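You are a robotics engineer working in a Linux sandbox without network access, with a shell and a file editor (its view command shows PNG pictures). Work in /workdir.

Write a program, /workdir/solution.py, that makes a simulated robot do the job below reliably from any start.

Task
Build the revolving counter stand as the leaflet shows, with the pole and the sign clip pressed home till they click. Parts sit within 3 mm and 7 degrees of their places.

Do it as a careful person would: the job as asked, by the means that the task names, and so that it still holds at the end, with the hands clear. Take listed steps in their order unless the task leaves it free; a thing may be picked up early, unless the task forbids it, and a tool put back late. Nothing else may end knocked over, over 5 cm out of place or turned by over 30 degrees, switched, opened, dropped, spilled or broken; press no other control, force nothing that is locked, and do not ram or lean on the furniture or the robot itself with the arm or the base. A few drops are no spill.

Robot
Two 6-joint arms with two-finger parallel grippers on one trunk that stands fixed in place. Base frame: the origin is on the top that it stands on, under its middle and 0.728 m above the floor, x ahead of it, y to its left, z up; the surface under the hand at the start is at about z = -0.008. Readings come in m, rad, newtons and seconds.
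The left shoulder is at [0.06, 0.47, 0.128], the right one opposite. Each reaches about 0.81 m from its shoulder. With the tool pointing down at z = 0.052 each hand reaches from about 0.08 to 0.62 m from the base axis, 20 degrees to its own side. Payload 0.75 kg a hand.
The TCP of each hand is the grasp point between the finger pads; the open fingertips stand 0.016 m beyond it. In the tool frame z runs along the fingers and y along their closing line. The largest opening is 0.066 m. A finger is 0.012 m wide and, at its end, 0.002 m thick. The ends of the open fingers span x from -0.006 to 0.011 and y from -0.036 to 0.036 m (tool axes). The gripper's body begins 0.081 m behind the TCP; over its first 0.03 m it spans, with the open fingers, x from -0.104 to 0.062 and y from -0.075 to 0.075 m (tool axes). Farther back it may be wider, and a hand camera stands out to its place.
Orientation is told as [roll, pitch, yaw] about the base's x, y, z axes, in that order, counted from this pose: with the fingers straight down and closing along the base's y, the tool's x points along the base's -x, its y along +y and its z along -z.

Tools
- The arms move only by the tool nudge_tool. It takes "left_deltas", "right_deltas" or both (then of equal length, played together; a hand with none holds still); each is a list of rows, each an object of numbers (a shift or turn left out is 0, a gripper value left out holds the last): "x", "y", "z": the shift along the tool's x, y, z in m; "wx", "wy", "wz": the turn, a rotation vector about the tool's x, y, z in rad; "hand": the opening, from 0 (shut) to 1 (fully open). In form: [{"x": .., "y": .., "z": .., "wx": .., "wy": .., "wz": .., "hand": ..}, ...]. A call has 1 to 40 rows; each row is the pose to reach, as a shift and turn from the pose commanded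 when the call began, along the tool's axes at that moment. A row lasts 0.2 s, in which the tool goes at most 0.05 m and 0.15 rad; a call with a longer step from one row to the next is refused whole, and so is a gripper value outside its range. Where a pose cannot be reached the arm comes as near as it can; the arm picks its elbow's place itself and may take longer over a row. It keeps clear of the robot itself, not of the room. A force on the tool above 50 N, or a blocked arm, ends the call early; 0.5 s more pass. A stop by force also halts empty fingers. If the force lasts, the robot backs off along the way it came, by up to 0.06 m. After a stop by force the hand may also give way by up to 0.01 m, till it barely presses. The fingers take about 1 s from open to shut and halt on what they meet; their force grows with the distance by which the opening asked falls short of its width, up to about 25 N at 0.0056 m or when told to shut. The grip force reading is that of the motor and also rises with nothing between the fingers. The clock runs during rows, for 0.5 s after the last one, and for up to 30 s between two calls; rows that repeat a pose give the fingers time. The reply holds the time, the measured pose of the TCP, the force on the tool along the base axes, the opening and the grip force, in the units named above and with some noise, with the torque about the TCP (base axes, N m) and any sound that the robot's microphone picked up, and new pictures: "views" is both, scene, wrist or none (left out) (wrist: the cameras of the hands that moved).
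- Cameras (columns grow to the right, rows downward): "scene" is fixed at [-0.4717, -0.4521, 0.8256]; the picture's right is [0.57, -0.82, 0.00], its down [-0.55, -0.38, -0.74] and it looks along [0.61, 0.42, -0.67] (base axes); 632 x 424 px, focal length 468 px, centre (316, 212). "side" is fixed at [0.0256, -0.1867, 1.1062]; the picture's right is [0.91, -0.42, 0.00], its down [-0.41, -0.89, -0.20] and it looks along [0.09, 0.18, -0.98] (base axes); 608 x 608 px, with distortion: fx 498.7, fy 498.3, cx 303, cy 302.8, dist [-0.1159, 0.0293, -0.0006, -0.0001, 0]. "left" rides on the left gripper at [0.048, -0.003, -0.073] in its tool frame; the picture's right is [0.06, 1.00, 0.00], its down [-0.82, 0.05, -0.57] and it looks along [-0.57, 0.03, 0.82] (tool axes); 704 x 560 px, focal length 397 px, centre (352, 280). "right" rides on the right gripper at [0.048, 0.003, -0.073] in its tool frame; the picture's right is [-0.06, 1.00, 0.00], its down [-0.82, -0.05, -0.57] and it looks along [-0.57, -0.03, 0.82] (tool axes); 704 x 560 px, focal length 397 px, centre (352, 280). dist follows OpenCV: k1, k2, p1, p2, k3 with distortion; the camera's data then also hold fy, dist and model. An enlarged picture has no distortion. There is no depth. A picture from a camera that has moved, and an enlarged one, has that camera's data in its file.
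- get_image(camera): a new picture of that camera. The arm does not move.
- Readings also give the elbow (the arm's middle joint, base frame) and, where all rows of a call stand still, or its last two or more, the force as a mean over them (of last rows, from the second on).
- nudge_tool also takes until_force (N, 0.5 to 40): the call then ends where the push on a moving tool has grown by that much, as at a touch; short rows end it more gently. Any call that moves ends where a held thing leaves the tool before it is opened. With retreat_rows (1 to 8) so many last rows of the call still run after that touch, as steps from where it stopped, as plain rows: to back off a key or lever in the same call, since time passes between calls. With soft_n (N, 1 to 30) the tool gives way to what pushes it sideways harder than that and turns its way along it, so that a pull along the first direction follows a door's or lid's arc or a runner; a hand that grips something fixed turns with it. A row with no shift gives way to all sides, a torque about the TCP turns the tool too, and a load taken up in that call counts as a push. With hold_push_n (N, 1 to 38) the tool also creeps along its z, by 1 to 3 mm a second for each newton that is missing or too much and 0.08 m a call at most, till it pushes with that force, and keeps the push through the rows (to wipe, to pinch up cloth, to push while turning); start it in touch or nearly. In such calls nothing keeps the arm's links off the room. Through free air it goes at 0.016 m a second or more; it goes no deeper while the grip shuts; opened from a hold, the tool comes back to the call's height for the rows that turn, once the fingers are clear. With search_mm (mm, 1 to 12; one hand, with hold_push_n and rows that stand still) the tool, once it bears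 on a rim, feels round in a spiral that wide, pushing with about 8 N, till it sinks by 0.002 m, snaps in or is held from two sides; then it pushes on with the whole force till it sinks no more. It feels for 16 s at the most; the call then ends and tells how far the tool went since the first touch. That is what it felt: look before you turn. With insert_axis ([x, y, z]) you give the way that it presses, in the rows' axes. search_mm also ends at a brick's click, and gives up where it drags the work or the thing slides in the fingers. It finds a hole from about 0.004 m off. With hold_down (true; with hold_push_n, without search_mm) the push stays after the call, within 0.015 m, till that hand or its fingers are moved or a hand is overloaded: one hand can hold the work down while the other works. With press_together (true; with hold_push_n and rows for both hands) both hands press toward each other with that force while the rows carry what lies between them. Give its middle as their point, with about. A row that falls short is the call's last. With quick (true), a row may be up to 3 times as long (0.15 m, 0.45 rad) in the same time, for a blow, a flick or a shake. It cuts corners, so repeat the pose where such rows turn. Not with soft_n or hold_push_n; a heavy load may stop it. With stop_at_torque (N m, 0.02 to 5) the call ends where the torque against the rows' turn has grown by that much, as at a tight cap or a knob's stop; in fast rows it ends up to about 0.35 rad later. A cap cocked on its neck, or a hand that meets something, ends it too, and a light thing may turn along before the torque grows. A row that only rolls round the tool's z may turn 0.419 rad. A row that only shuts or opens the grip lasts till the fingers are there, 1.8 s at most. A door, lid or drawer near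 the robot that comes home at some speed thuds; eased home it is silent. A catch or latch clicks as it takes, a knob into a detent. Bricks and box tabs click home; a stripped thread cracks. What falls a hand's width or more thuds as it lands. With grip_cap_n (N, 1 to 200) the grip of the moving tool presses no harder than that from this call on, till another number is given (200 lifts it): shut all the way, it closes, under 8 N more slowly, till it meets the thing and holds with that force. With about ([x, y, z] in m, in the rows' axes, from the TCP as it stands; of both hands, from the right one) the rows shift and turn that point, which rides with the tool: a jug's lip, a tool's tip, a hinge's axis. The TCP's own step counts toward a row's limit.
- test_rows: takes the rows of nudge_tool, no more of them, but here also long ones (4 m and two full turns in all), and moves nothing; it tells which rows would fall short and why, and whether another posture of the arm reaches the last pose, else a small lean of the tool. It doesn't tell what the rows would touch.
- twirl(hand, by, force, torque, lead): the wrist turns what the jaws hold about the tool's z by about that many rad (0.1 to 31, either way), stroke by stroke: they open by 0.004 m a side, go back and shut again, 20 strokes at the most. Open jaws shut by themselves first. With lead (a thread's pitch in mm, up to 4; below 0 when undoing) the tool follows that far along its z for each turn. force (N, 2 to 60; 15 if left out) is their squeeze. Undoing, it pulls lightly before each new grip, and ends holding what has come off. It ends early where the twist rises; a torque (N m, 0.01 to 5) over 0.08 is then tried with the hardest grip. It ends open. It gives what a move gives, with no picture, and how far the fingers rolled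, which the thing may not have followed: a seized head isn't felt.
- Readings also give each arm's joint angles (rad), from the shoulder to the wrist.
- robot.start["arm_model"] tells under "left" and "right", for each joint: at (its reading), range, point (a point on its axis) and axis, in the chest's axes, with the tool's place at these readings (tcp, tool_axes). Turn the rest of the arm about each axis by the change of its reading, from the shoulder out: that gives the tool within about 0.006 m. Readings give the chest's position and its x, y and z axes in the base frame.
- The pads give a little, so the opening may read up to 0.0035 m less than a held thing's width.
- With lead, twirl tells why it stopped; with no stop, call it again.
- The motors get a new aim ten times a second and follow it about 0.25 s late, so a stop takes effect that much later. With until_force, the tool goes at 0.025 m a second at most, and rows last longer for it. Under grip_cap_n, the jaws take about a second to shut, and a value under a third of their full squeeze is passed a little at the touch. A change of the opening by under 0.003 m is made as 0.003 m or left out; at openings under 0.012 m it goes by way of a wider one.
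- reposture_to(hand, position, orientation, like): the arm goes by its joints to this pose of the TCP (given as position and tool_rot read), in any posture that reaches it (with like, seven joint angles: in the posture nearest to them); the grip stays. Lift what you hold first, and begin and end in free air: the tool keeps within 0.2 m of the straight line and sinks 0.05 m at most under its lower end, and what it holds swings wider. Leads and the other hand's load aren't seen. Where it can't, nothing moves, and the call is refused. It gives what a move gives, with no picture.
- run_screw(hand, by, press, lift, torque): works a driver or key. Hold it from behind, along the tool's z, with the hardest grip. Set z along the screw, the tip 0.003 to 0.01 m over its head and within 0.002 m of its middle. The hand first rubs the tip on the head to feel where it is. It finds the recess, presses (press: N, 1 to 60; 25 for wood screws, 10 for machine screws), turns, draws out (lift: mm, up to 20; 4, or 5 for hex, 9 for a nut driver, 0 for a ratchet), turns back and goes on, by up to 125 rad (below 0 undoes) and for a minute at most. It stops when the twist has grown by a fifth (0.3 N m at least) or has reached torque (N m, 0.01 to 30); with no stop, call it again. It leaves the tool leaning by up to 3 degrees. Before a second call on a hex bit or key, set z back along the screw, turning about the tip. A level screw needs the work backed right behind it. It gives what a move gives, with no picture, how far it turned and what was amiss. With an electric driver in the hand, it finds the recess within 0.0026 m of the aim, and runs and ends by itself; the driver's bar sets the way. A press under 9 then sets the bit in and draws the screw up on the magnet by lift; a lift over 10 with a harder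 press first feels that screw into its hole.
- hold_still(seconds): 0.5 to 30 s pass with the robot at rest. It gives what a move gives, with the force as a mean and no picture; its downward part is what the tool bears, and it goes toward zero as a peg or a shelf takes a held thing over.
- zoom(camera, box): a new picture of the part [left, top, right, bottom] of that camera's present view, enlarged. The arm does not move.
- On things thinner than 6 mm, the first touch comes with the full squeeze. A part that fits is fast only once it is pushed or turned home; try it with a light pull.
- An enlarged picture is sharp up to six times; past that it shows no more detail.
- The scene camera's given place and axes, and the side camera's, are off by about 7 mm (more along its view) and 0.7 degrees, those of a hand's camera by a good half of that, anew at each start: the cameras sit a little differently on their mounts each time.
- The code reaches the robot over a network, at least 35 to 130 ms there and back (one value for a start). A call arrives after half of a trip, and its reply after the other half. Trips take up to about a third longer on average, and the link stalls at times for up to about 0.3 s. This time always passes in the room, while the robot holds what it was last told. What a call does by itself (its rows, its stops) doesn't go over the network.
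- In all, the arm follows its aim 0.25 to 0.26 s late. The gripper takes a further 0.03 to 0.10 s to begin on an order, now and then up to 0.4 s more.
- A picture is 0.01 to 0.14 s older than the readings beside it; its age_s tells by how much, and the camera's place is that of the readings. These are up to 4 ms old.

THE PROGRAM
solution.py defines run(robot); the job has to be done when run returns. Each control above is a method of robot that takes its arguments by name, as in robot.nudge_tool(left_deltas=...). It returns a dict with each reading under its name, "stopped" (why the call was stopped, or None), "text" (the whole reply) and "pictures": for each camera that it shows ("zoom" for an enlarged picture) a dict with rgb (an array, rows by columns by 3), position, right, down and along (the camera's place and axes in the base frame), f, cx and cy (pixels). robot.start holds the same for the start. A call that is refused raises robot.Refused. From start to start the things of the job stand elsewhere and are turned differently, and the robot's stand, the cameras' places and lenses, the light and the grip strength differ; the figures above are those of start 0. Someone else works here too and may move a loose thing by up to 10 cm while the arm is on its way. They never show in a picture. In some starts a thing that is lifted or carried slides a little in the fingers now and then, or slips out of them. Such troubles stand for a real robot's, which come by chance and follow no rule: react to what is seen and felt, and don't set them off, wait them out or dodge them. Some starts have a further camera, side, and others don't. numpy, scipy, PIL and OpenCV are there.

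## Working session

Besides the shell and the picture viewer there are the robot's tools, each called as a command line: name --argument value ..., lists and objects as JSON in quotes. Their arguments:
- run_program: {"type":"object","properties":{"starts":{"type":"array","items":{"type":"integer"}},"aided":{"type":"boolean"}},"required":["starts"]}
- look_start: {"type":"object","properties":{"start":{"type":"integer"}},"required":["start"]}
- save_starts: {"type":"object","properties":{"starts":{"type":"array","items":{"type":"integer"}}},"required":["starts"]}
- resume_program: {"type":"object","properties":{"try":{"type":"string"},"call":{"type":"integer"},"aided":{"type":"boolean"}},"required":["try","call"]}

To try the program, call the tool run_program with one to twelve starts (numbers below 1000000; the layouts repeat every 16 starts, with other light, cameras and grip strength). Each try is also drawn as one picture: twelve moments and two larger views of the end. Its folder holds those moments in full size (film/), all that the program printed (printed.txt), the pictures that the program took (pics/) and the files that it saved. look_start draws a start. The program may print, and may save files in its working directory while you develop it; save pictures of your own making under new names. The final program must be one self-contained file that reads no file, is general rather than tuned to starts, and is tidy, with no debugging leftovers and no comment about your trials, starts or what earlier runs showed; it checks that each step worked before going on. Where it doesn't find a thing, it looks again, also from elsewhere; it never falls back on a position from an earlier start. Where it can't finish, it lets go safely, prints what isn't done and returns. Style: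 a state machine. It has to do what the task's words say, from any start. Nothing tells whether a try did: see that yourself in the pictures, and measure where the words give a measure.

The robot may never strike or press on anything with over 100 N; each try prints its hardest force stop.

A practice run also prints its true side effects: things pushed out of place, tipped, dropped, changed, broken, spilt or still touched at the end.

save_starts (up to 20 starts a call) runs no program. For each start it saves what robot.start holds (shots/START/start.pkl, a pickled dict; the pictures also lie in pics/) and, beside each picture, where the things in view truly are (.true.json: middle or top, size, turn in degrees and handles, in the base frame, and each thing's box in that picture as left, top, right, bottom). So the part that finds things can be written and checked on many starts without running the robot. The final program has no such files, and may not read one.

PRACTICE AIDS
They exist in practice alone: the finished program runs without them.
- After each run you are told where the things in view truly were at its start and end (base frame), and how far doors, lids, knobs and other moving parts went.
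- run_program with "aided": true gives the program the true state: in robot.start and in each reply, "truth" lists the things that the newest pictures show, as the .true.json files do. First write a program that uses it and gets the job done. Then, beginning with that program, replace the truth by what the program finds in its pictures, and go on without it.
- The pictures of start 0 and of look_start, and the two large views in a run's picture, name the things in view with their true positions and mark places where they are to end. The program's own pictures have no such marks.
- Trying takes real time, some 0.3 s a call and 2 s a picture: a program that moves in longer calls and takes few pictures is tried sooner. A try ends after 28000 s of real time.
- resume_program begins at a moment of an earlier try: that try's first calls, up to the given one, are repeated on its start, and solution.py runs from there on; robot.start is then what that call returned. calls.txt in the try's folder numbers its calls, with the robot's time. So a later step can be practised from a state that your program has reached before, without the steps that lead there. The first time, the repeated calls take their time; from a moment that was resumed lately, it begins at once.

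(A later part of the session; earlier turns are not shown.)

```bash
cd /workdir/dev; cat src/s55_arm.py src/s60_plan.py src/s65_scene.py
```

```text
# ---------------------------------------------------------------- driving a soft arm

FULL_OPENING = 0.066
SLIP = np.array([2.6, 4.0, 4.5, 7.5, 6.0, 4.5]) * 1e-3
SCATTER = np.array([1.2, 2.0, 2.0, 2.0, 2.2, 2.0]) * 1e-3
STIFFNESS = np.array([270.0, 270.0, 230.0, 70.0, 110.0, 35.0])
PLAY = np.array([1.0, 1.2, 1.2, 2.0, 2.0, 2.5]) * 1e-3


class Setback(Exception):
    """A step did not work out."""


class Arm:
    """One arm. Postures are the links' true angles: the motors' readings plus errors that the filter learns."""

    def __init__(self, robot, side, belief):
        self.robot, self.side, self.belief, self.chain = robot, side, belief, Chain(robot.start, side)
        self.slot, self.terms = belief.enrol(self, 18), np.zeros((3, 6))
        belief.reset(self.slot, np.diag(np.r_[np.full(6, 1.8 * DEG), np.array([0, 1.5, 1.5, 12, 12, 0]) * 1e-3,
                                              PLAY] ** 2))
        self.motors = self.command = self.held = self.kind = None
        self.learned, self.clicked = np.zeros((3, 6)), False
        self.read(robot.start)
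        mount = inv(self.chain.pose(self.motors)) @ View(robot.start["pictures"][side]).pose
        doubt = turned_spread(spread((2.5, 2.5, 5), 0.3), mount[:3, :3])
        self.camera = Node(belief, None, self, mount, doubt)

    # the arm as a member of the filter

    def errors(self, q):
        return self.terms[0] + self.terms[1] * self.chain.weight_torque(q) + self.terms[2]

    def correct(self, change):
        self.terms += change.reshape(3, 6)

    @property
    def posture(self):
        return self.motors + self.errors(self.motors)

    @property
    def pose(self):
        return self.chain.pose(self.posture)

    def motion(self, point):
        slope, jacobian = np.zeros((6, len(self.belief.cov))), self.chain.jacobian(self.posture, point)
        slope[:, self.slot] = np.hstack([jacobian, jacobian * self.chain.weight_torque(self.motors), jacobian])
        return slope

    def read(self, reply):
        """Take in a reply: the coarse joint readings are refined by the finer reading of the tool's pose."""
        side = self.side
        q = np.array(reply[side + "_joint angles"])[self.chain.slots] * self.chain.signs
        told = frame(Rotation.from_euler("xyz", reply[side + "_tool_rot"]).as_matrix() @ TOOL_DOWN,
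                     reply[side + "_position"])
        pose, trust = self.chain.pose(q), np.array([5, 5, 5, 0.5, 0.5, 0.5]) ** 2
        jacobian = self.chain.jacobian(q, pose[:3, 3])
        q = q + np.linalg.solve(jacobian.T * trust @ jacobian + np.eye(6), jacobian.T * trust @ gap(told, pose))
        if self.motors is not None:
            kept = np.exp(-np.abs(q - self.motors).sum() / 1.5)
            play = slice(self.slot.stop - 6, self.slot.stop)
            self.terms[2] *= kept
            self.belief.cov[play, :] *= kept
            self.belief.cov[:, play] *= kept
            self.belief.cov[play, play] += np.diag(PLAY ** 2) * (1 - kept ** 2)
        self.motors, self.opening = q, reply[side + "_width"]
        self.force = np.array(reply[side + "_contact_force"])
        self.clicked |= "click" in reply["text"]

    # moving

    def lag(self, q, way):
        """How far a motor's aim must lead for it to come to rest at q, moving the given way (or not at all)."""
        torque = self.chain.weight_torque(q)
        sag = np.array([0, -2.86, -1.47, -7.5, -2.6, 0]) * torque
        friction = np.array([2.9, 7.55, 6.24, 2.6, 5.4, 3.7]) + np.array([0, 1.37, 0.4, 0, 0, 0]) * np.abs(torque)
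        return (sag + way * friction) * 1e-3 + self.learned[way.astype(int), np.arange(6)]

    def synchronise(self):
        """Give the motors an aim that is known, right where the arm stands."""
        command = self.motors + self.lag(self.motors, np.zeros(6))
        pose, like = self.chain.pose(command), np.zeros(7)
        like[self.chain.slots] = command * self.chain.signs
        turn = Rotation.from_matrix(pose[:3, :3] @ TOOL_DOWN).as_euler("xyz")
        self.read(self.robot.reposture_to(hand=self.side, position=pose[:3, 3].tolist(), orientation=turn.tolist(),
                                          like=like.tolist()))
        self.command = command

    def send(self, commands, opening=None):
        """Play aims for the motors, one a row, with rows put in where a step would be too long."""
        queue = []
        for before, after in zip([self.command] + list(commands), commands):
            step = gap(self.chain.pose(after), self.chain.pose(before))
            count = int(max(np.linalg.norm(step[:3]) / 0.045, np.linalg.norm(step[3:]) / 0.135)) + 1
            queue += list(np.linspace(before, after, count + 1)[1:])
        while queue:
            origin, rows = inv(self.chain.pose(self.command)), []
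            while queue and len(rows) < 40:
                step = gap(origin @ self.chain.pose(queue[0]), np.eye(4))
                if np.linalg.norm(step[3:]) > 2.8:
                    break
                rows.append(dict(zip(("x", "y", "z", "wx", "wy", "wz"), step.tolist())))
                if opening is not None:
                    rows[-1]["hand"] = min(opening / FULL_OPENING, 1.0)
                last = queue.pop(0)
            reply = self.robot.nudge_tool(**{self.side + "_deltas": rows})
            self.read(reply)
            self.command = last
            if reply["stopped"]:
                self.command = self.motors
                raise Setback("the " + self.side + " arm was " + reply["stopped"])

    def learn(self, way, before):
        rest = self.command - self.motors - self.lag(self.motors, way)
        stuck = np.abs(self.motors - before) < 1.2e-3
        change = np.clip(np.where(stuck, way * 1e-3, 0.3 * rest), -2e-3, 2e-3) * np.abs(way)
        self.learned[way.astype(int), np.arange(6)] += change
        self.learned[1:] = np.clip(self.learned[1:], -8e-3, 8e-3)
        self.learned[0] = self.learned[1:].mean(0)

    def follow(self, postures, opening=None, free=True):
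        """Go through postures, one a row, leading each joint by its friction."""
        before = anchor = self.motors
        way, commands = np.zeros(6), []
        for posture in postures:
            q = posture - self.errors(posture - self.terms[0])
            going = (np.abs(q - anchor) > 0.6 * SLIP) | ((q - anchor) * way > 0)
            way, anchor = np.where(going, np.sign(q - anchor), way), np.where(going, q, anchor)
            commands.append(anchor + self.lag(q, way))
        self.send(commands, opening)
        if free:
            self.learn(way * (np.abs(anchor - before) > 3 * SLIP), before)

    def travel(self, corners, opening=None, pace=0.032):
        """Go through postures along straight lines in the joints, easing in and out."""
        corners = [self.posture] + list(corners)
        dense = np.vstack([np.linspace(a, b, 25)[:-1] for a, b in zip(corners, corners[1:])] + [corners[-1]])
        steps = np.diff(dense, axis=0)
        axes, _, _, tcp = self.chain.links(dense)
        turns = np.linalg.norm(np.diff(axes[5], axis=0), axis=(1, 2)) / np.sqrt(2)
        effort = np.max([np.linalg.norm(np.diff(tcp, axis=0), axis=1) / pace, turns / 0.12,
                         np.abs(steps).max(1) / 0.16], 0)
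        clock = np.r_[0, np.cumsum(effort + 1e-9)]
        count = int(clock[-1]) + 3
        rate = np.minimum(np.minimum(np.arange(count) + 1, count - np.arange(count)), 3)
        times = np.cumsum(rate) / rate.sum() * clock[-1]
        self.follow(np.array([np.interp(times, clock, column) for column in dense.T]).T, opening)

    def reach(self, pose):
        posture = self.chain.solve(pose)
        if posture is None or self.chain.slack(posture) < -0.1:
            raise Setback("a pose is out of the " + self.side + " arm's reach")
        return posture

    def glide(self, goal, pace=0.012, opening=None, free=True):
        """Take the tool to a pose along a straight line."""
        start = self.pose
        step = gap(goal, start)
        count = int(max(np.linalg.norm(step[:3]) / pace, np.linalg.norm(step[3:]) / 0.1)) + 1
        self.follow([self.reach(stepped(start, step * k / count)) for k in range(1, count + 1)], opening, free)

    def miss(self, goal, point):
        """The step that a point on the tool, and the tool's turn, still have to make."""
        pose = self.pose
        return np.r_[apply(goal, point) - apply(pose, point), rotvec(goal[:3, :3] @ pose[:3, :3].T)]

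    def nudge(self, goal, point, tolerance, push=0.0, free=True):
        """One small step toward a pose. Joints break loose in jumps, so only those move that are worth the risk."""
        q, where = self.motors, apply(self.pose, point)
        jacobian = self.chain.jacobian(self.posture, where)
        scaled, miss = tolerance @ jacobian, tolerance @ self.miss(goal, point)
        best, lowest = None, np.inf
        for code in range(1, 64):
            chosen = np.array([code >> k & 1 for k in range(6)], bool)
            step, loose = np.zeros(6), chosen.copy()
            while loose.any():
                step[loose] = 0
                step[loose] = np.linalg.solve(scaled[:, loose].T @ scaled[:, loose] + 900 * np.eye(loose.sum()),
                                              scaled[:, loose].T @ (miss - scaled @ step))
                k = np.argmin(np.where(loose, np.abs(step) / SLIP, np.inf))
                if abs(step[k]) >= SLIP[k]:
                    break
                step[k], loose[k] = np.copysign(SLIP[k], step[k]), False
            cost = np.sum((miss - scaled @ step) ** 2) + 0.5 * np.sum((scaled * SCATTER * chosen) ** 2)
            if cost < lowest:
                best, lowest = step, cost
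        load = jacobian[:3].T @ (-EZ * push) / STIFFNESS
        way = np.sign(np.where((best == 0) & (np.abs(load) > SLIP), load, best))
        self.send([q + best + self.lag(q + best, way) + load])
        if free:
            self.learn(way, q)

    def settle(self, goal, point, tolerance, tries=8):
        """Nudge until the pose is met within the tolerances, which widen a little with each try."""
        for k in range(tries):
            if np.abs(tolerance @ self.miss(goal, point)).max() < 1 + 0.6 * k / tries:
                return
            self.nudge(goal, point, tolerance)

    def fingers(self, opening):
        self.send([self.command], opening)


# ---------------------------------------------------------------- keeping clear

def lump(pose, centre, half, radius):
    """A rounded box as an obstacle."""
    return pose[:3, :3], apply(pose, centre), np.array(half, float), radius


def bar(a, b, radius):
    a, b = np.array(a, float), np.array(b, float)
    return lump(frame(turn_onto(EZ, b - a), (a + b) / 2), (0, 0, 0), EZ * np.linalg.norm(b - a) / 2, radius)


def hand_balls(opening):
    """Balls (x, y, z, radius) that enclose the gripper in the tool's frame; the last four are the fingertips."""
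    balls = [(0, 0, -200, 42), (0, 0, -165, 38), (0, 0, -130, 38), (-78, 0, -108, 33), (-42, 0, -115, 33),
             (51, 0, -80, 14), (32, 0, -100, 24), (0, 50, -100, 28), (0, -50, -100, 28)]
    for back, radius in ((76, 24), (50, 17), (30, 12), (15, 8), (4, 5)):
        balls += [(3.4 - 0.07 * back, side * (opening / MM / 2 + 1 + 0.26 * back), 16 - back, radius)
                  for side in (-1, 1)]
    return np.array(balls) * MM


def load_balls(kind, local, scale):
    """Balls that enclose a held thing, in the tool's frame."""
    balls = []
    for centre, half, radius in kind.bulk:
        spans = [np.linspace(-h, h, 1 + int(np.ceil(2 * h / 0.024))) if h > 0.004 else [0] for h in half]
        points = centre + np.stack(np.meshgrid(*spans), -1).reshape(-1, 3)
        balls.append(np.c_[apply(local, points * scale), np.full(len(points), radius + 0.002)])
    return np.vstack(balls)


def arm_balls(chain, postures, balls):
    """The centres of the balls of the arm's links and of the given ones on the tool, and all their radii."""
    axes, elbow, wrist, tcp = chain.links(postures)
    links = [elbow + (wrist - elbow) * share for share in (0, 0.2, 0.4, 0.6, 0.8)]
    centres = np.concatenate([np.stack(links, -2), tcp[..., None, :] + balls[:, :3] @ np.swapaxes(axes[5], -1, -2)], -2)
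    return centres, np.r_[0.05, 0.04, 0.035, 0.04, 0.04, balls[:, 3]]


class Space:
    """The room as one arm has to keep clear of it, with given balls on its tool."""

    def __init__(self, chain, balls, obstacles, floor):
        self.chain, self.balls, self.obstacles, self.floor = chain, balls, obstacles, floor

    def clearance(self, postures):
        centres, radii = arm_balls(self.chain, np.asarray(postures), self.balls)
        least = centres[..., 2] - self.floor
        for axes, centre, half, radius in self.obstacles:
            beyond = np.maximum(np.abs((centres - centre) @ axes) - half, 0)
            least = np.minimum(least, np.sqrt(np.einsum("...i,...i", beyond, beyond)) - radius)
        return (least - radii).min(-1)

    def route(self, start, goal, margin=0.025):
        """Postures to pass on a clear way to the goal: the shortest of many tried, with up to two corners."""
        ends = np.clip(self.clearance([start, goal]) - 0.003, None, margin)
        weights = np.array([0.4, 0.4, 0.35, 0.1, 0.15, 0.05])
        random = np.random.default_rng(2)

        def shortfall(routes, samples):
            shares = np.linspace(0, 1, samples)[:, None]
            postures = routes[:, :-1, None] * (1 - shares) + routes[:, 1:, None] * shares
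            needed = np.minimum(ends[0] + 0.25 * np.linalg.norm((postures - start) * weights, axis=-1),
                                ends[1] + 0.25 * np.linalg.norm((postures - goal) * weights, axis=-1))
            return (np.minimum(needed, margin) - self.clearance(postures)).max((1, 2))

        for shares, width in (([], 0), ([0.5], 0.2), ([0.25, 0.75], 0.2), ([0.15, 0.85], 0.35), ([0.1, 0.9], 0.6)):
            count = 400 if shares else 1
            corners = (start + np.outer(shares, goal - start)
                       + random.standard_normal((count, len(shares), 6)) * width * [0.8, 1, 1, 0.5, 0.8, 0.5])
            corners = np.clip(corners, np.maximum(self.chain.low + 0.08, [-9, -9, 0.6, -9, 0.25, -9]),
                              self.chain.high - 0.08)
            routes = np.concatenate([np.tile(start, (count, 1, 1)), corners, np.tile(goal, (count, 1, 1))], 1)
            routes = routes[np.argsort(np.linalg.norm(np.diff(routes, axis=1) * weights, axis=2).sum(1))]
            for batch in np.array_split(routes, 1 + count // 50):
                for route in batch[shortfall(batch, 7) < 0]:
                    if shortfall(route[None], 60)[0] < 0:
                        return route[1:]
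        raise Setback("no clear way was found")


# ---------------------------------------------------------------- the scene: looking, finding, obstacles

ORIGIN = np.eye(4)
MAST = [bar((0.005, 0, 0.05), (-0.22, 0, 0.8), 0.027), lump(ORIGIN, (0, 0, 0.06), (0.02, 0.02, 0.03), 0.018),
< truncated lines 292-346 >
...         if owner not in skip:
                low, high = np.array(HOLDERS[owner.kind]) * MM * self.belief.scale
                obstacles.append(lump(pose, (low + high) / 2, (high - low) / 2, 0.0))
        balls = hand_balls(arm.opening if opening is None else opening)
        balls = balls if tips else balls[:-4]
        if load:
            balls = np.vstack([balls, load_balls(*load, self.belief.scale)])
        return Space(arm.chain, balls, obstacles, self.table.pose[2, 3] if self.leaflet else UNSEEN_HEIGHT)

    def screens(self, arm, pose, kind, thing=None):
        """The solids that may hide a thing at this pose in the camera's frame."""
        scale, back = self.belief.scale, inv(arm.camera.pose)
        solids = moved_solids(finger_shape(arm.opening).screens, inv(arm.camera.local))
        spot = apply(pose, kind.mark * scale)
        for other in self.things:
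            centre = apply(back @ other.pose, other.kind.mark * scale)
            nearest = spot * np.clip(centre @ spot / (spot @ spot), 0, 1)
            if other is not thing and np.linalg.norm(centre - nearest) < 0.6 * (kind.size + other.kind.size):
                solids += moved_solids(other.kind.shape.solids, back @ other.pose, scale)
        holders = [(back @ place, *HOLDERS[owner.kind]) for owner, place in self.holders.items()]
        if thing is None and kind in HOLDERS and (arm.camera.pose @ pose)[2, 2] > 0.9:
            holders.append((pose, *HOLDERS[kind]))
        for place, low, high in holders:
            holder = Shape()
            holder.block(low, high)
            solids += moved_solids(holder.solids, place, scale)
        return solids

    # looking at what is known

    def picture(self, arm, box=None):
        if box is None:
            return View(self.robot.get_image(camera=arm.side)["pictures"][arm.side])
        return View(self.robot.zoom(camera=arm.side, box=[int(edge) for edge in box])["pictures"]["zoom"])

    def sight_fingers(self, arm, view):
        guess, slope = self.belief.expected(arm, arm.camera, 1.0)
        cov = slope @ self.belief.cov @ slope.T + spread(0.3, 0.1)
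        fit = locate(view, finger_shape(arm.opening), guess, 1.0, cov)
        if fit.share > 0.6:
            self.belief.update(arm, arm.camera, fit)

    def sight(self, arm, view, thing, stirs=(0, 1, 3), least=0.5):
        """Fit a thing where it is expected, or so many times its slack from there if that fits clearly better."""
        belief, scale = self.belief, self.belief.scale
        guess, slope = belief.expected(thing, arm.camera, scale)
        cov = slope @ belief.cov @ slope.T + spread(0.3, 0.2)
        slack = sum(slope[:, node.slot] @ node.slack @ slope[:, node.slot].T for node in thing.lineage())
        screens, best, stirred = self.screens(arm, guess, thing.kind, thing), None, 0
        for stir in stirs:
            fit = locate(view, thing.kind.shape, guess, scale, cov + slack * stir ** 2, screens)
            if fit.count >= 20 and fit.share > (best.share + 0.07 if best else least + 0.03 * stir):
                best, stirred = fit, stir
            if best and best.share > 0.83:
                break
        if not best:
            return False
        if belief.surprise(thing, arm.camera, best) > 3:
            before = belief.cov.copy()
            for node in thing.lineage():
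                node.loosen(max(stirred, stirs[-1] / 3))
            if belief.surprise(thing, arm.camera, best) > 4.5:
                belief.cov = before
                return False
        self.learn(arm, thing, best)
        return True

    def learn(self, arm, thing, fit):
        self.belief.update(thing, arm.camera, fit)
        for owner in self.things:
            if owner.home and owner.kind in HOLDERS:
                self.holders[owner] = upright(owner.pose[:3, 3], heading(owner.pose[:3, 0]))

    def closeup(self, arm, point, radius):
        """A picture of a ball in the room: enlarged, unless the ball fills most of the camera's view."""
        lens, spot = View(self.robot.start["pictures"][arm.side]), apply(inv(arm.camera.pose), point)
        size = lens.size * max(2 * radius / max(spot[2], 1e-3) * lens.focal[1] / lens.size[1], 0.25)
        if size[0] > 0.8 * lens.size[0]:
            return self.picture(arm)
        corner = np.clip(lens.project(spot) - size / 2, 0, lens.size - size)
        return self.picture(arm, np.r_[corner, corner + size])

    def look(self, arm, things, point=None, radius=1.0):
        """Take one picture of the things; returns those that were seen in it."""
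        view = self.picture(arm) if point is None else self.closeup(arm, point, radius)
        return [thing for thing in things if self.sight(arm, view, thing)]

    # finding what is not known

    def patches(self, arm, view):
        """Maps of the picture: what lies open on the table near the hand, bare table, and the fit of each paint."""
        pixels = np.stack(np.meshgrid(*(np.arange(2, size, 4) for size in view.size)), -1)
        rays, camera = view.ray(pixels).reshape(-1, 3), arm.camera.pose
        rays *= np.minimum((self.table.pose[2, 3] - camera[2, 3]) / np.minimum(rays @ camera[2, :3], -1e-6), 2)[:, None]
        spots = apply(camera, rays)
        clear = ~hidden(rays, np.zeros(3), moved_solids(finger_shape(arm.opening).screens, inv(arm.camera.local)))
        near = clear & (spots[:, 0] > -0.14) & (np.linalg.norm(rays, axis=1) < 0.62)
        middle = clear & (np.abs(spots[:, 0] - 0.16) < 0.18) & (np.abs(spots[:, 1]) < 0.36)
        clear, near, middle = (cv2.resize(mask.reshape(pixels.shape[:2]).astype(np.uint8), tuple(view.size),
                                          interpolation=cv2.INTER_NEAREST) > 0 for mask in (clear, near, middle))
        level = np.log(view.smooth + 8)
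        hue = level[..., [0, 2]] - level[..., 1:2]
        green = middle & (hue.max(2) < 0.03) & (np.abs(hue.mean(2) + 0.22) < 0.16) & (level[..., 1] > 4.2)
        hue -= np.median(hue[green], 0) if green.any() else -0.2
        bare = (np.linalg.norm(hue, axis=2) < 0.07) & clear
        sums = cv2.GaussianBlur(np.dstack([level[::4, ::4, 1], np.ones(bare[::4, ::4].shape)]) * bare[::4, ::4, None],
                                (0, 0), 9)
        shine = level[..., 1] - cv2.resize((sums[..., 0] + 5e-4) / (sums[..., 1] + 1e-4), tuple(view.size))
        paints = colour_fit(view.smooth)
        grey = ramp(hue.mean(2), 0.04, 0.1) * ramp(-np.abs(hue - 0.18).max(2), -0.3, -0.22)
        paints[..., WHITE] = grey * ramp(shine + hue.mean(2), 0.1, 0.35)
        paints[..., DARK] = grey * ramp(-shine, 0.05, 0.45)
        paints[..., PLAIN] = grey * ramp(shine, -0.5, -0.2)
        return clear, near, bare, paints

    def guesses(self, arm, view, kind, rests, pixels):
        """The poses, best first, in which the kind's edges fit a patch of its colour."""
        camera, scale, ranked = arm.camera.pose, self.belief.scale, []
        ray = camera[:3, :3] @ view.ray(pixels.mean(0))
        shrink = maps = None
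        for lie, wobble in rests:
            period = kind.period if abs(lie[2, 2]) > 0.9 else 2 * np.pi
            for yaw in np.arange(0, period + 1e-6, 12 * DEG if kind.size > 0.08 else 18 * DEG):
                pose = upright(self.table.pose[:3, 3], yaw) @ frame(lie[:3, :3], lie[:3, 3] * scale)
                mark = apply(pose, kind.mark * scale)
                depth = (mark[2] - camera[2, 3]) / min(ray[2], -1e-6)
                span = kind.size * scale / depth * view.focal[0]
                if not 0.25 * span < np.ptp(pixels, axis=0).max() < 2.2 * span:
                    continue
                pose = shifted(pose, camera[:3, 3] + ray * depth - mark)
                trace = Trace(view, kind.shape, inv(camera) @ pose, scale)
                if len(trace.index) < 20:
                    continue
                if maps is None:
                    shrink = max(1.0, span / 36)
                    maps = edge_maps(view, shrink)
                shifts = np.stack(np.meshgrid(np.arange(-7, 8), np.arange(-7, 8)), -1).reshape(-1, 1, 2) * shrink
                chosen = np.unique(np.linspace(0, len(trace.index) - 1, 100).astype(int))
                scores = overlay_score(trace, chosen, trace.pixels[chosen] + shifts, maps, shrink)
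                moved = camera[:3, :3] @ view.ray(pixels.mean(0) + shifts[np.argmax(scores), 0])
                pose = shifted(pose, moved * depth * ray[2] / moved[2] - ray * depth)
                ranked.append((scores.max(), pose, wobble))
        return sorted(ranked, key=lambda entry: -entry[0])

    def overlap(self, view, kind, fit, patch, bare):
        """How much of a patch the fitted shape spans, times how little bare table shows where the shape should be."""
        outline = Trace(view, kind.shape, fit.pose, fit.scale).pixels
        hull = cv2.convexHull(outline.round().astype(np.int32))
        span = cv2.polylines(cv2.fillConvexPoly(np.zeros(patch.shape, np.uint8), hull, 1), [hull], True, 1, 5) > 0
        pixels = np.argwhere(span)[::1 + span.sum() // 2000, ::-1]
        inside = pixels[hidden(view.ray(pixels), np.zeros(3), moved_solids(kind.shape.solids, fit.pose, fit.scale))]
        return span[patch].mean() * (1 - bare[inside[:, 1], inside[:, 0]].sum() / (len(inside) + 1))

    def detect(self, arm, view, maps, kind, rests):
        """Look for things of a kind that rest in one of the given ways; returns (fit, pose, wobble), best first."""
        camera, found = arm.camera.pose, []
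        clear, near, bare, paints = maps
        brink = cv2.erode(np.uint8(clear), np.ones((5, 5), np.uint8), borderValue=0) == 0
        for strictness in (0.3, 0.7):
            mask = np.uint8((paints[..., kind.paint] > strictness) & clear)
            _, labels, stats, _ = cv2.connectedComponentsWithStats(mask)
            for label in 1 + np.flatnonzero(stats[1:, 4] > 60):
                patch = labels == label
                if near[patch].mean() < 0.9 or brink[patch].mean() > 0.01:
                    continue
                if any(entry[1][patch].mean() > 0.5 for entry in found):
                    continue
                for score, pose, wobble in self.guesses(arm, view, kind, rests, np.argwhere(patch)[:, ::-1])[:2]:
                    if score < 0.25 or self.crowded(pose, kind):
                        continue
                    guess = inv(camera) @ pose
                    cov = turned_spread(spread(40 * kind.size, (3, 3, 6)), camera[:3, :3].T)
                    cov[:3, :3] += np.outer(guess[:3, 3], guess[:3, 3]) * (self.belief.cov[0, 0] + 0.02 ** 2)
                    fit = locate(view, kind.shape, guess, self.belief.scale, cov, self.screens(arm, guess, kind))
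                    if fit.share > (0.8 if kind is HOOK else 0.7) and fit.count > 0.55 * fit.unhidden:
                        merit = fit.share * self.overlap(view, kind, fit, patch, bare)
                        if merit > 0.55:
                            found.append((merit, patch, fit, pose, wobble))
        return [entry[2:] for entry in sorted(found, key=lambda entry: -entry[0])]

    def resting(self, pose, kind, wobble):
        """The attachment of a thing that rests on the table at about this pose."""
        turns = kind.period > 0 or abs(pose[2, 2]) < 0.9
        lift = 3 if kind is BLOCK else 1.5 if max(wobble) > 0.1 else 0.15
        axes = rot(EZ * heading(pose[:3, 0]))
        return (self.table, inv(self.table.pose) @ pose,
                turned_spread(spread((50, 50, lift), (*wobble, 10 * turns)), axes),
                turned_spread(spread((2, 2, 0.1 * lift), (wobble[0] / 3, wobble[1] / 3, 3 * turns)), axes))

    def crowded(self, pose, kind):
        spot = apply(pose, kind.mark)
        return any(np.linalg.norm((apply(thing.pose, thing.kind.mark) - spot)[:2]) < 0.028 for thing in self.things)

    def take_stock(self, arm, view, counts):
        """Sight all that is known in a wide picture, and add what is still missing of the counts per kind."""
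        for thing in sorted(self.things, key=lambda each: -each.kind.size):
            if thing.kind is not POLE and np.linalg.norm(gap(thing.pose, arm.camera.pose)[:3]) < 0.58:
                self.sight(arm, view, thing, (0.5,), 0.62)
        maps = self.patches(arm, view)
        for kind, count in counts.items():
            for fit, pose, wobble in self.detect(arm, view, maps, kind, RESTS[kind]) if len(self.of(kind)) < count else []:
                if len(self.of(kind)) < count and not self.crowded(pose, kind):
                    thing = Node(self.belief, kind, *self.resting(pose, kind, wobble))
                    if self.belief.surprise(thing, arm.camera, fit) < 4.5:
                        thing.home = True
                        self.things.append(thing)
                        self.learn(arm, thing, fit)
        clear, _, bare, paints = maps
        self.paper.append((view, inv(arm.camera.pose), clear * (paints[..., PLAIN] - bare)))

    def place_leaflet(self):
        """Find the leaning board of the leaflet: paper just inside its edges, bare table just outside."""
        along, up = np.linspace(-0.47, 0.47, 16), np.linspace(0.05, 0.6, 6)
        rim = np.array([(u, 0, 0, 1) for u in along] + [(s / 2, v, -s, 0) for s in (-1, 1) for v in up])
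        random = np.random.default_rng(3)
        tries = random.uniform([0.2, -0.55, -0.7, 1], [0.6, 0.2, 0.7, 1], (12000, 4))
        for band in (0.025, 0.018, 0.012, 0.008, 0.005):
            scores = np.zeros(len(tries))
            for side in (1, -1):
                across = rim[:, 0] * LEAFLET_WIDTH * tries[:, 3:] + side * band * rim[:, 2]
                rise = rim[:, 1] * LEAFLET_LENGTH + side * band * rim[:, 3]
                back = np.where(rise > 0, rise * np.sin(LEAFLET_LEAN), rise)
                cos, sin = np.cos(tries[:, 2:3]), np.sin(tries[:, 2:3])
                height = self.table.pose[2, 3] + np.maximum(rise, 0) * np.cos(LEAFLET_LEAN)
                points = np.stack(np.broadcast_arrays(tries[:, :1] + back * cos - across * sin,
                                                      tries[:, 1:2] + back * sin + across * cos, height), -1)
                for view, camera, paper in self.paper:
                    pixels = view.project(apply(camera, points))
                    columns, rows = np.moveaxis(np.clip(pixels, 0, view.size - 1).astype(int), -1, 0)
                    scores += side * np.sum(paper[rows, columns] * view.holds(pixels), 1)
            best = tries[np.argsort(-scores)[:40]]
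            tries = np.repeat(best, 60, 0) + random.standard_normal((2400, 4)) * band * [0.5, 1, 3, 2]
            tries[:, 3] = np.clip(tries[:, 3], 0.9, 1.1)
        x, y, yaw, size = best[:10].mean(0)
        board = upright((x, y, self.table.pose[2, 3]), yaw) @ frame(rot(EY * LEAFLET_LEAN))
        half = np.array([0.1, LEAFLET_WIDTH * size / 2 + 0.01, LEAFLET_LENGTH * size / 2 + 0.005])
        self.leaflet = [lump(board, half * [1, 0, 1], half, 0.004)]
```

```bash
cd /workdir/dev; cat src/s68_grips.py src/s70_job.py; cat debug.py; cat lg.sh
```

```text
# ---------------------------------------------------------------- how each part is held and where it goes

FINGERTIP = np.array([3.4, 0, 16]) * MM


class Method:
    """How a part is handled; lengths in millimetres at nominal size, angles in degrees.

    point, bite: the point of the part that is gripped, and how far the fingertips reach past it
    azimuth, tilts: the fingers' lean in the part's frame, up to its symmetry
    width, gap: the width that is gripped, and the room that the open fingers leave on each side
    hover: how far back along the fingers the hand first looks at the part
    base, seat: the kind that takes the part, and the part's place on it
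    tip, travel: the point that goes in first, and its way from the mouth to the seat
    shift, turn: how exactly the part has to be lined up over the mouth, in its own axes
    """

    def __init__(self, point, bite, azimuth, tilts, width, gap, hover, base, seat, tip, travel, shift, turn,
                 clicks=False):
        self.point, self.seat, self.tip = (np.array(vector) * MM for vector in (point, seat, tip))
        self.bite, self.width, self.gap, self.hover, self.travel = np.array([bite, width, gap, hover, travel]) * MM
        self.azimuth, self.tilts = azimuth * DEG, np.array(tilts) * DEG
        self.base, self.shift, self.turn, self.clicks = base, np.array(shift), np.array(turn), clicks

    def grip(self, scale, turn, tilt):
        """The tool's pose in the part's frame."""
        axes = tool_axes(self.azimuth, tilt)
        return upright((0, 0, 0), turn) @ frame(axes, self.point * scale - axes @ (FINGERTIP - EZ * self.bite))


METHODS = {
    POLE: Method((0, 0, SHOULDER + 11), 6, 0, (3,), 14, 14, 100, FOOT, (0, 0, BOSS_TOP - SPIGOT),
                 (0, 0, 0), SPIGOT, (0.7, 0.7, 2), (0.8, 0.8, 10), clicks=True),
    RING: Method((0, 0, 8), 4.5, 0, (22, 12, 2), 32, 9, 45, POLE, (0, 0, SHOULDER),
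                 (0, 0, 0), POLE_TOP - SHOULDER, (0.8, 0.8, 2), (1, 1, 10)),
    HUB: Method((-21.5, 0, 16), 6, 0, (22, 12, 2), 20.8, 8, 50, POLE, (0, 0, SHOULDER + RING_HEIGHT),
                (0, 0, 0), POLE_TOP - SHOULDER - RING_HEIGHT, (0.8, 0.8, 2), (0.7, 0.7, 5)),
    HOOK: Method((0.5, 0, 10), 5, 180, (32, 24, 16), 18, 7, 45, HUB, (POCKET, 0, HUB_HEIGHT),
                 (0, 0, -TANG), TANG, (0.5, 0.5, 1.2), (1, 1, 1.2)),
    CLIP: Method((0, 0, 28.5), 5, 0, (40, 32, 24), 11, 9, 45, POLE, (0, 0, POLE_TOP - CLIP_BORE),
                 (0, 0, 0), CLIP_BORE, (0.8, 0.8, 2), (0.8, 0.8, 2), clicks=True),
    CARD: Method((-40, 0, 35), 8, 0, (55, 48, 40), 2.5, 12, 45, CLIP, (0, 0, SLOT_FLOOR),
                 (0, 0, 0), CLIP_TOP - SLOT_FLOOR, (1.0, 0.35, 1.2), (1, 1, 0.6)),
}


def symmetries(kind):
    period = kind.period or 15 * DEG
    return np.arange(0, 2 * np.pi - 0.01, period)


# ---------------------------------------------------------------- the job

COUNTS = {FOOT: 1, BLOCK: 1, RING: 1, HUB: 1, HOOK: 4, CLIP: 1, CARD: 1}
STEPS = (POLE, RING, HUB, HOOK, HOOK, HOOK, HOOK, CLIP, CARD)
OVERVIEWS = ((0.21, 75, 0, -14), (0.27, 80, 0, 0), (0.29, 55, -55, 0), (0.30, 60, 85, 0), (0.33, 75, 0, 16))
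ROUGH = gauge(np.eye(3), 1.2, 1.5)


class Job:
    """The state machine: each state is a method that does one thing, checks it and returns the next state."""

    def __init__(self, robot):
        self.scene = Scene(robot)
        self.fitted, self.setbacks = [], 0
        self.arm = self.part = self.method = self.grip = self.base = self.seat = None

    def run(self):
        state = self.survey
        while state:
            state = state()

    # moving about

    def go(self, arm, posture, opening=None):
        load = (arm.held.kind, arm.held.local) if arm.held else None
        space = self.scene.space(arm, max(arm.opening, opening or 0), load=load)
        arm.travel(space.route(arm.posture, posture), opening)

    def overview(self, arm, radius, bearing, swing, tilt):
        """A posture high over the table; the angles count in degrees toward the robot's middle."""
        inward = -np.sign(arm.chain.shoulder[1]) * DEG
        position = arm.chain.shoulder * [1, 1, 0] + radius * flat(bearing * inward) + EZ * (UNSEEN_HEIGHT + 0.055)
        return arm.reach(frame(tool_axes((bearing + swing) * inward, tilt * DEG), position))

    def park(self, arm):
        posture = self.overview(arm, 0.2, 50, 0, 0)
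        if np.abs(posture - arm.posture).max() > 0.15:
            self.go(arm, posture, FULL_OPENING)

    # planning

    def hovering(self, tool):
        """Where the hand looks from before it goes to a grip, and where it withdraws to."""
        return shifted(tool, -tool[:3, 2] * self.method.hover + EZ * 0.012)

    def opening(self):
        return self.method.width * self.scene.belief.scale + 2 * self.method.gap

    def awkwardness(self, arm, space, poses):
        """A cost of going through tool poses; endless where one is out of reach or too near to something."""
        postures = [arm.chain.solve(pose) for pose in poses]
        if any(posture is None for posture in postures):
            return np.inf
        slack, clearance = min(map(arm.chain.slack, postures)), space.clearance(postures).min()
        if slack < 0.02 or clearance < 0:
            return np.inf
        return 0.3 * (postures[0][3] ** 2 + postures[0][5] ** 2) + 0.05 / slack + 0.01 / (clearance + 0.003)

    def choose_grip(self, arm):
        """The least awkward tool pose in the part's frame, and its cost."""
        scene, part, method = self.scene, self.part, self.method
        space = scene.space(arm, self.opening(), skip=[part], tips=False)
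        options = []
        for rank, tilt in enumerate(method.tilts):
            for turn in symmetries(part.kind):
                grip = method.grip(scene.belief.scale, turn, tilt)
                tool = part.pose @ grip
                options.append((rank + self.awkwardness(arm, space, [tool, self.hovering(tool)]), grip))
        return min(options, key=lambda option: option[0])

    def facing(self):
        """The heading from the stand to the arm that hangs the hooks."""
        return heading(self.scene.arms[1].chain.shoulder - self.scene.of(FOOT)[0].pose[:3, 3])

    def free_pockets(self):
        hub = self.scene.of(HUB)[0]
        taken = [heading(hook.local[:3, 0]) for hook in self.fitted if hook.parent is hub]
        return [turn for turn in symmetries(HUB) if all(abs(wrap(turn - other)) > 0.7 for other in taken)]

    def choose_seat(self):
        """The part's pose on its base that suits the way it is held; hub and clip are lined up for what follows."""
        scene, arm, kind = self.scene, self.arm, self.part.kind
        base, offset = self.base.pose, self.method.seat * scene.belief.scale
        yaw = heading(base[:3, 0])
        if kind is HOOK:
            turns = self.free_pockets()
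        elif kind is HUB:
            turns = symmetries(kind) + self.facing() - yaw
        elif kind is CLIP:
            turns = symmetries(HUB) + heading(scene.of(HUB)[0].pose[:3, 0]) - yaw
        else:
            turns = symmetries(kind)
        space = scene.space(arm, self.opening(), skip=self.base.lineage() + self.fitted, tips=False)
        options = []
        for turn in turns:
            seat = upright((0, 0, 0), turn) @ upright(offset)
            tool = base @ seat @ inv(self.part.local)
            options.append((self.awkwardness(arm, space, [tool, shifted(tool, EZ * (self.method.travel + 0.03))]), seat))
        cost, seat = min(options, key=lambda option: option[0])
        if cost == np.inf:
            raise Setback("the place of the " + kind.name + " is out of reach")
        return seat

    # the held part and its seat

    def aim(self, height):
        """The tool pose that holds the part so high over its seat, the part's tip on the tool, and the tolerances."""
        seat = self.base.pose @ self.seat
        return (shifted(seat, seat[:3, 2] * height) @ inv(self.part.local),
                apply(self.part.local, self.method.tip * self.scene.belief.scale),
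                gauge(seat[:3, :3], self.method.shift, self.method.turn))

    def height(self):
        """How high the part's tip stands over its place."""
        tip = self.method.tip * self.scene.belief.scale
        return apply(inv(self.base.pose @ self.seat) @ self.part.pose, tip)[2] - tip[2]

    def travel(self):
        return self.method.travel * self.scene.belief.scale

    def hold(self):
        """Take the part to ride with the tool, squared and centred by the fingers."""
        arm, part, scale = self.arm, self.part, self.scene.belief.scale
        local = inv(arm.pose) @ part.pose
        pivot = FINGERTIP - EZ * self.method.bite
        normal = local[:3, :3] @ self.grip[:3, 1]
        if part.kind.period == 0:
            normal = unit(EY - local[:3, 2] * local[1, 2])
        local = frame(turn_onto(normal, EY), pivot) @ shifted(local, -pivot)
        local[1, 3] -= apply(local, apply(self.grip, pivot))[1]
        lever = local[:3, 3] - pivot
        part.attach(arm, local, carried_spread(spread((0.7, 0.2, 0.7), (0.4, 0.6, 0.5)), lever),
                    carried_spread(spread((1, 0.1, 1), (0.3, 2, 0.3)), lever))
        arm.held = part

    def watch(self):
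        """Look at the held part and at its base in one picture."""
        mouth = apply(self.base.pose @ self.seat, self.method.tip * self.scene.belief.scale + EZ * self.travel())
        self.part.loosen(0.1)
        for node in self.base.lineage():
            node.loosen(0.15)
        seen = self.scene.look(self.arm, [self.base, self.part], mouth, 0.095 if self.base.kind is FOOT else 0.05)
        if self.base not in seen:
            raise Setback("the " + self.base.kind.name + " is not where it was")

    # the states

    def survey(self):
        scene = self.scene
        for arm in scene.arms:
            arm.synchronise()
            raised = arm.posture
            while arm.chain.pose(raised)[2, 3] < UNSEEN_HEIGHT + 0.055:
                raised[1] -= 0.02
            arm.travel([raised])
        for arm in scene.arms[::-1]:
            self.park(scene.other(arm))
            for overview in OVERVIEWS:
                self.go(arm, self.overview(arm, *overview))
                scene.take_stock(arm, scene.picture(arm), COUNTS)
        scene.place_leaflet()
        pole = Node(scene.belief, POLE, scene.of(BLOCK)[0], upright(EZ * 5 * MM), spread((1, 1, 3), (0.7, 0.7, 0)),
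                    spread(0.5, (0.3, 0.3, 0)))
        scene.things.append(pole)
        return self.choose

    def choose(self):
        scene = self.scene
        if len(self.fitted) == len(STEPS):
            return self.finish
        kind = STEPS[len(self.fitted)]
        self.method, self.base = METHODS[kind], scene.of(METHODS[kind].base)[0]
        self.part = max((thing for thing in scene.of(kind) if thing not in self.fitted), key=lambda each: each.pose[1, 3])
        self.arm = scene.arms[kind in (HOOK, CLIP, CARD)]
        self.park(scene.other(self.arm))
        if kind is HOOK and abs(self.hub_turn()) > 30 * DEG and len(self.free_pockets()) < 4:
            return self.turn_hub
        return self.approach

    def hub_turn(self):
        """The least turn of the hub that makes a free pocket face the arm; forward where that is as good."""
        yaw = heading(self.base.pose[:3, 0])
        return min((wrap(self.facing() - yaw - turn) for turn in self.free_pockets()),
                   key=lambda angle: abs(angle - 0.5))

    def turn_hub(self):
        scene, arm, hub = self.scene, self.arm, self.base
        hooks = [thing for thing in self.fitted if thing.parent is hub]
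        angle, facing, radius = self.hub_turn(), self.facing(), 0.075 * scene.belief.scale
        hook = min(hooks, key=lambda each: abs(wrap(heading(each.pose[:3, 0]) + angle / 3 - facing)))
        behind = np.sign(angle) / radius

        def pusher(bearing, lift=0.0):
            axes = tool_axes(facing + np.pi, 20 * DEG)
            tip = hub.pose[:3, 3] + radius * flat(bearing) + EZ * (HUB_HEIGHT * MM * scene.belief.scale + lift)
            return frame(axes, tip - axes @ FINGERTIP)

        self.go(arm, arm.reach(pusher(heading(hook.pose[:3, 0]) - 0.024 * behind, 0.045)), 0.0)
        scene.look(arm, [hub] + hooks)
        start, angle = heading(hook.pose[:3, 0]), self.hub_turn()
        arm.glide(pusher(start - 0.024 * behind))
        bearings = np.linspace(start - 0.024 * behind, start + angle - 0.009 * behind, 3 + int(abs(angle) / 0.11))
        arm.follow([arm.reach(pusher(bearing)) for bearing in bearings[1:]])
        arm.follow([arm.reach(pusher(bearings[-1] - 0.008 * behind, lift)) for lift in (0.004, 0.025, 0.045)])
        hub.local = stepped(hub.local, np.r_[0, 0, 0, EZ * angle])
        hub.loosen(2)
        return self.choose

    def approach(self):
        scene, arm, part = self.scene, self.arm, self.part
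        cost, self.grip = self.choose_grip(arm)
        if cost == np.inf:
            raise Setback("the " + part.kind.name + " is out of reach")
        self.go(arm, arm.reach(self.hovering(part.pose @ self.grip)), self.opening())
        if part not in scene.look(arm, part.lineage()[::-1]):
            raise Setback("the " + part.kind.name + " is not where it was")
        return self.grasp

    def grasp(self):
        scene, arm, part = self.scene, self.arm, self.part
        tool = part.pose @ self.grip
        arm.glide(shifted(tool, -tool[:3, 2] * 0.018))
        if part not in scene.look(arm, part.lineage()[::-1]):
            raise Setback("the " + part.kind.name + " is not where it was")
        tool = part.pose @ self.grip
        arm.glide(tool, 0.007)
        arm.settle(tool, FINGERTIP, ROUGH, 5)
        arm.fingers(0.0)
        if abs(arm.opening + 0.001 - self.method.width * scene.belief.scale) > 0.003:
            raise Setback("the fingers missed the " + part.kind.name)
        self.hold()
        return self.lift

    def lift(self):
        arm, part = self.arm, self.part
        arm.glide(shifted(arm.pose, EZ * 0.05), 0.008)
        if not self.scene.look(arm, [part]):
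            raise Setback("the " + part.kind.name + " is not seen in the hand")
        return self.carry

    def carry(self):
        arm = self.arm
        self.seat = self.choose_seat()
        self.go(arm, arm.reach(self.aim(self.travel() + 0.028)[0]))
        self.watch()
        arm.glide(self.aim(self.travel() + 0.008)[0], 0.007)
        return self.enter

    def descend(self, height):
        """Lower the part in small steps that press lightly at most; tells whether it got down to the height."""
        stalls = 0
        while self.height() > height and stalls < 2:
            before = self.height()
            self.arm.nudge(*self.aim(before - 0.004), free=False)
            stalls = stalls + 1 if before - self.height() < 0.0012 else 0
        return self.height() <= height

    def enter(self):
        arm, mouth = self.arm, self.travel()
        for attempt in range(8):
            self.watch()
            arm.settle(*self.aim(mouth + 0.003))
            if self.descend(mouth - min(0.01, 0.5 * mouth)):
                return self.lower
            arm.nudge(*self.aim(mouth + 0.005))
        raise Setback("the " + self.part.kind.name + " does not go in")

    def lower(self):
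        while self.height() > 0.025:
            before = self.height()
            self.arm.glide(self.aim(before - 0.014)[0], 0.005, free=False)
            if before - self.height() < 0.007:
                break
        self.descend(-0.003)
        return self.press if self.method.clicks else self.release

    def press(self):
        arm = self.arm
        arm.clicked = False
        for push in (10, 18, 26, 33, 39):
            arm.nudge(*self.aim(self.height() - 0.002), push=push, free=False)
            if arm.clicked:
                break
        arm.send([arm.motors + arm.lag(arm.motors, np.zeros(6))])
        return self.release

    def release(self):
        scene, arm, part = self.scene, self.arm, self.part
        arm.fingers(self.opening())
        arm.held = None
        turns = part.kind is HUB or part.kind is CLIP
        lean = {POLE: 0.3, HOOK: 1.5, CARD: 1.5}.get(part.kind, 0.7)
        part.attach(self.base, self.seat, spread((0.3, 0.3, 1), (lean, lean, 2 * turns)),
                    spread((0.1, 0.1, 0.3), (lean / 3, lean / 3, 3 * (part.kind is HUB))))
        for node in self.base.lineage():
            node.loosen(0.5)
        arm.glide(self.hovering(arm.pose))
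        return self.check

    def check(self):
        self.scene.look(self.arm, [self.base, self.part])
        self.fitted.append(self.part)
        return self.choose

    def finish(self):
        for arm in self.scene.arms:
            self.park(arm)


def run(robot):
    Job(robot).run()


# ================================================================ DEV LAYER
import pickle, time, traceback, sys
np.set_printoptions(precision=4, suppress=True, linewidth=220)
DEV = dict(fits=[], seen=[], n=0, log=[], truth=None, out=None, calls=0, scene=None, sights=[], moves=[], t0=time.time())
def say(*a):
    if DEV['out'] is None: DEV['out'] = open('log.txt', 'w')
    print('[%3d]' % DEV['calls'], *a, file=DEV['out'], flush=True)
def mm(v): return np.round(np.asarray(v) * 1e3, 1)
def dg(v): return np.round(np.degrees(v), 1)
class Spy:
    def __init__(self, robot): self.robot, self.start, self.Refused = robot, robot.start, robot.Refused
    def __getattr__(self, name):
        def call(**kw):
            r = getattr(self.robot, name)(**kw); DEV['calls'] += 1
            if r.get('truth'):
                DEV['truth'] = r['truth']; names = {e['name'] for e in r['truth']}
                DEV['seen'] = [e for e in DEV['seen'] if e['name'] not in names or (e['name'] == 'display hook' and min(np.linalg.norm(np.subtract(e['centre'], f['centre'])) for f in r['truth']) > 0.02)] + list(r['truth'])
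            keep = dict(r)
            keep['pictures'] = {k: {**p, 'rgb': cv2.imencode('.png', p['rgb'])[1]} for k, p in r.get('pictures', {}).items()}
            DEV['log'].append((name, kw, keep))
            if r.get('stopped'): say('STOPPED', r['stopped'])
            for line in r['text'].splitlines():
                if not line.startswith(('time', 'left', 'right', 'chest')) and name == 'nudge_tool' and line.strip(): say('TEXT', line[:200])
            return r
        return call
def paint(view, shape, pose, scale, screens, im, col):
    t = Trace(view, shape, pose, scale, screens)
    for u in t.pixels: cv2.circle(im, (int(u[0] * 16), int(u[1] * 16)), 16, col, -1, cv2.LINE_AA, 4)
    return t
_locate = locate
def locate(view, shape, guess, scale, cov, screens=()):
    fit = _locate(view, shape, guess, scale, cov, screens); DEV['fit'] = (fit, guess, screens); DEV['view'] = view
    if not hasattr(view, 'png'): view.png = cv2.imencode('.png', view.rgb)[1]
    if not hasattr(view, 'im'):
        DEV['n'] += 1; view.im = view.rgb[..., ::-1].copy(); view.name = 'v%03d.jpg' % DEV['n']
    fit.shape, fit.screens, fit.view = shape, screens, view; DEV['fits'].append(fit)
    return fit
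def show(fit):
    view, shape, scale, screens = fit.view, fit.shape, fit.scale, fit.screens
    t = paint(view, shape, fit.pose, scale, screens, view.im, (0, 255, 255) if fit.share > 0.7 else (255, 255, 0) if fit.share > 0.5 else (255, 0, 255))
    if len(t.pixels): cv2.putText(view.im, '%.2f' % fit.share, tuple(int(v) for v in t.pixels.max(0)), 0, 0.45, (255, 255, 255), 1)
    cv2.imwrite(view.name, view.im, [cv2.IMWRITE_JPEG_QUALITY, 92])
_update = Belief.update
def update(self, node, camera, fit):
    show(fit); s = self.surprise(node, camera, fit); before = inv(camera.parent.pose) @ node.pose
    if node.kind: DEV['sights'].append(dict(n=DEV['n'], kind=node.kind.name, pose=fit.pose, scale=fit.scale, screens=fit.screens, png=fit.view.png, f=fit.view.focal, c=fit.view.centre, held=node.parent is camera.parent))
    _update(self, node, camera, fit); after = inv(camera.parent.pose) @ node.pose; e = gap(after, before)
    say('   v%03d' % DEV['n'], camera.parent.side[0], (node.kind.name if node.kind else 'fingers').ljust(12), 'share %.2f n %3d surprise %.1f' % (fit.share, fit.count, s), 'moved', mm(e[:3]), dg(e[3:]), 'off', versus(node) if node.kind else '', 's %.4f' % self.scale)
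Belief.update = update
_sight = Scene.sight
def sight(self, arm, view, thing, *a, **k):
    DEV['fits'] = []; ok = _sight(self, arm, view, thing, *a, **k); fit = max(DEV['fits'], key=lambda f: f.share)
    if len(DEV['fits']) > 1 and np.ptp([f.share for f in DEV['fits']]) > 0.05: say('      shares', [round(float(f.share), 2) for f in DEV['fits']])
    if not ok: show(fit)
    if not ok and fit.count: say('   v%03d' % DEV['n'], arm.side[0], thing.kind.name, 'NOT SEEN share %.2f n %d/%d' % (fit.share, fit.count, fit.unhidden))
    return ok
Scene.sight = sight
_overlap = Scene.overlap
def overlap(self, view, kind, fit, *a):
    o = _overlap(self, view, kind, fit, *a); DEV.get('verbose') and say('   v%03d' % DEV['n'], 'candidate', kind.name, 'share %.2f overlap %.2f' % (fit.share, o), 'px', view.project(fit.pose[:3, 3]).round()); return o
Scene.overlap = overlap
_patches = Scene.patches
def patches(self, arm, view):
    r = _patches(self, arm, view); o = (view.rgb[..., ::-1] * 0.35).astype(np.uint8); o[r[2]] = (0, 90, 0)
    for k, c in ((DARK, (120, 0, 0)), (WOOD, (0, 110, 160)), (WHITE, (255, 255, 255)), (RED, (0, 0, 255)), (YELLOW, (0, 255, 255))): o[(r[3][..., k] > 0.3) & r[0]] = c
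    o[~r[1]] //= 2
    if not hasattr(view, 'im'): DEV['n'] += 1; view.im = view.rgb[..., ::-1].copy(); view.name = 'v%03d.jpg' % DEV['n']
    cv2.imwrite('p' + view.name[1:], o); return r
Scene.patches = patches
_settle = Arm.settle
def settle(self, goal, point, tolerance, *a, **k):
    c = DEV['calls']; m0 = self.miss(goal, point); r = _settle(self, goal, point, tolerance, *a, **k); m = self.miss(goal, point)
    say('   settle', DEV['calls'] - c, 'from', mm(m0[:3]), 'to', mm(m[:3]), dg(m[3:])); return r
Arm.settle = settle
_learn = Arm.learn
def learn(self, way, before):
    DEV['moves'].append((self.side, way.copy(), before, self.motors, self.command, self.chain.weight_torque(self.motors), self.lag(self.motors, way))); _learn(self, way, before)
Arm.learn = learn
def traced(name):
    f = getattr(Job, name)
    def g(self, *a, **k):
        DEV['job'] = self; say('==', name, self.part.kind.name if self.part else '')
        return f(self, *a, **k)
    setattr(Job, name, g)
for name in 'survey choose turn_hub approach grasp lift carry enter lower press release check finish recover find'.split():
    if hasattr(Job, name): traced(name)
_nudge = Arm.nudge
def nudge(self, goal, point, tolerance, push=0.0, free=True):
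    m0 = self.miss(goal, point); _nudge(self, goal, point, tolerance, push, free); m = self.miss(goal, point)
    if not free: say('   nudge push', push, 'from', mm(m0[:3]), 'to', mm(m[:3]), dg(m[3:]), 'h', mm(DEV['job'].height()), 'F', self.force)
Arm.nudge = nudge
_fingers = Arm.fingers
def fingers(self, opening): _fingers(self, opening); say('   fingers', mm(opening), '->', mm(self.opening))
Arm.fingers = fingers
_glide = Arm.glide
def glide(self, goal, *a, **k): _glide(self, goal, *a, **k); m = self.miss(goal, FINGERTIP); say('   glide miss', mm(m[:3]), dg(m[3:]), 'F', self.force)
Arm.glide = glide
_init = Scene.__init__
def init(self, robot): DEV['scene'] = self; _init(self, robot)
Scene.__init__ = init
def report():
    sc = DEV['scene']
    say('scale %.4f +- %.4f table' % (sc.belief.scale, np.sqrt(sc.belief.cov[0, 0])), mm(sc.table.pose[2, 3]))
    for a in sc.arms: say(a.side, 'offsets', dg(a.terms[0]), 'flex', mm(a.terms[1]), 'learned', mm(a.learned[1]), mm(a.learned[2]))
    for t in sc.things: say(t.kind.name.ljust(12), mm(t.pose[:3, 3]), 'yaw', dg(heading(t.pose[:3, 0])), 'tilt', dg(t.pose[:2, 2]), 'off', versus(t))
    for ax, c, h, r in sc.leaflet:
        foot = c - ax @ (h * [1, 0, 1]); e = [e for e in DEV['seen'] if e['name'] == 'leaflet']
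        if e:
            e = e[0]; n = flat(e['yaw'] * DEG + np.pi / 2); t = e['centre'] - n * e['size'][1] / 2
            say('leaflet off', mm([(foot - t) @ n, (foot - t) @ np.cross(EZ, n)]), 'dyaw', dg(heading(ax[:, 0]) - heading(n)), 'dwidth', mm(2 * h[1] - 0.02 - e['size'][0]))
NAMES = {'foot': ('cast stand foot', 25, 0), 'bearing ring': ('bearing ring', 6, 0), 'hub': ('hook hub', 13, 0), 'hook': ('display hook', 1.6, 42.3), 'sign card': ('sign card', 32.9, 0),
         'pole': ('stand pole', 125, 0), 'sign clip': ('sign clip', 18.6, 0), "pole's block": ('stand pole', 130, 0)}
def versus(t):
    name, z, x = NAMES[t.kind.name]; c = apply(t.pose, np.array([x, 0, z]) * MM * t.belief.scale)
    d = [c - e['centre'] for e in DEV['seen'] if e['name'] == name]
    return mm(min(d, key=np.linalg.norm)) if d else None
_run = run
def run(robot):
    try: _run(Spy(robot))
    except Exception: say(traceback.format_exc()); print(traceback.format_exc()[-700:])
    report(); say('real %.0f s, cpu %.0f s' % (time.time() - DEV['t0'], time.process_time()))
    pickle.dump(DEV['sights'], open('sights.pkl', 'wb'))
    if not DEV.get('replay'): pickle.dump((robot.start, DEV['log'], DEV['moves']), open('rec.pkl', 'wb'))
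# lg.sh RUN FROMCALL [TOCALL]
f=$(ls -d /workdir/runs/$1*|head -1)/log.txt
awk -v a=$2 -v b=${3:-99999} '{ if (match($0,/^\[ *[0-9]+\]/)) {n=substr($0,2,RLENGTH-2)+0; if (n>=a && n<=b) print} else if ($0 ~ /Setback|Error|line [0-9]+, in/ ) print }' $f | sed 's/  */ /g; s/\[ /[/g; s/ \]/]/g; s/surprise/sur/; s/share //' | cut -c1-170
```

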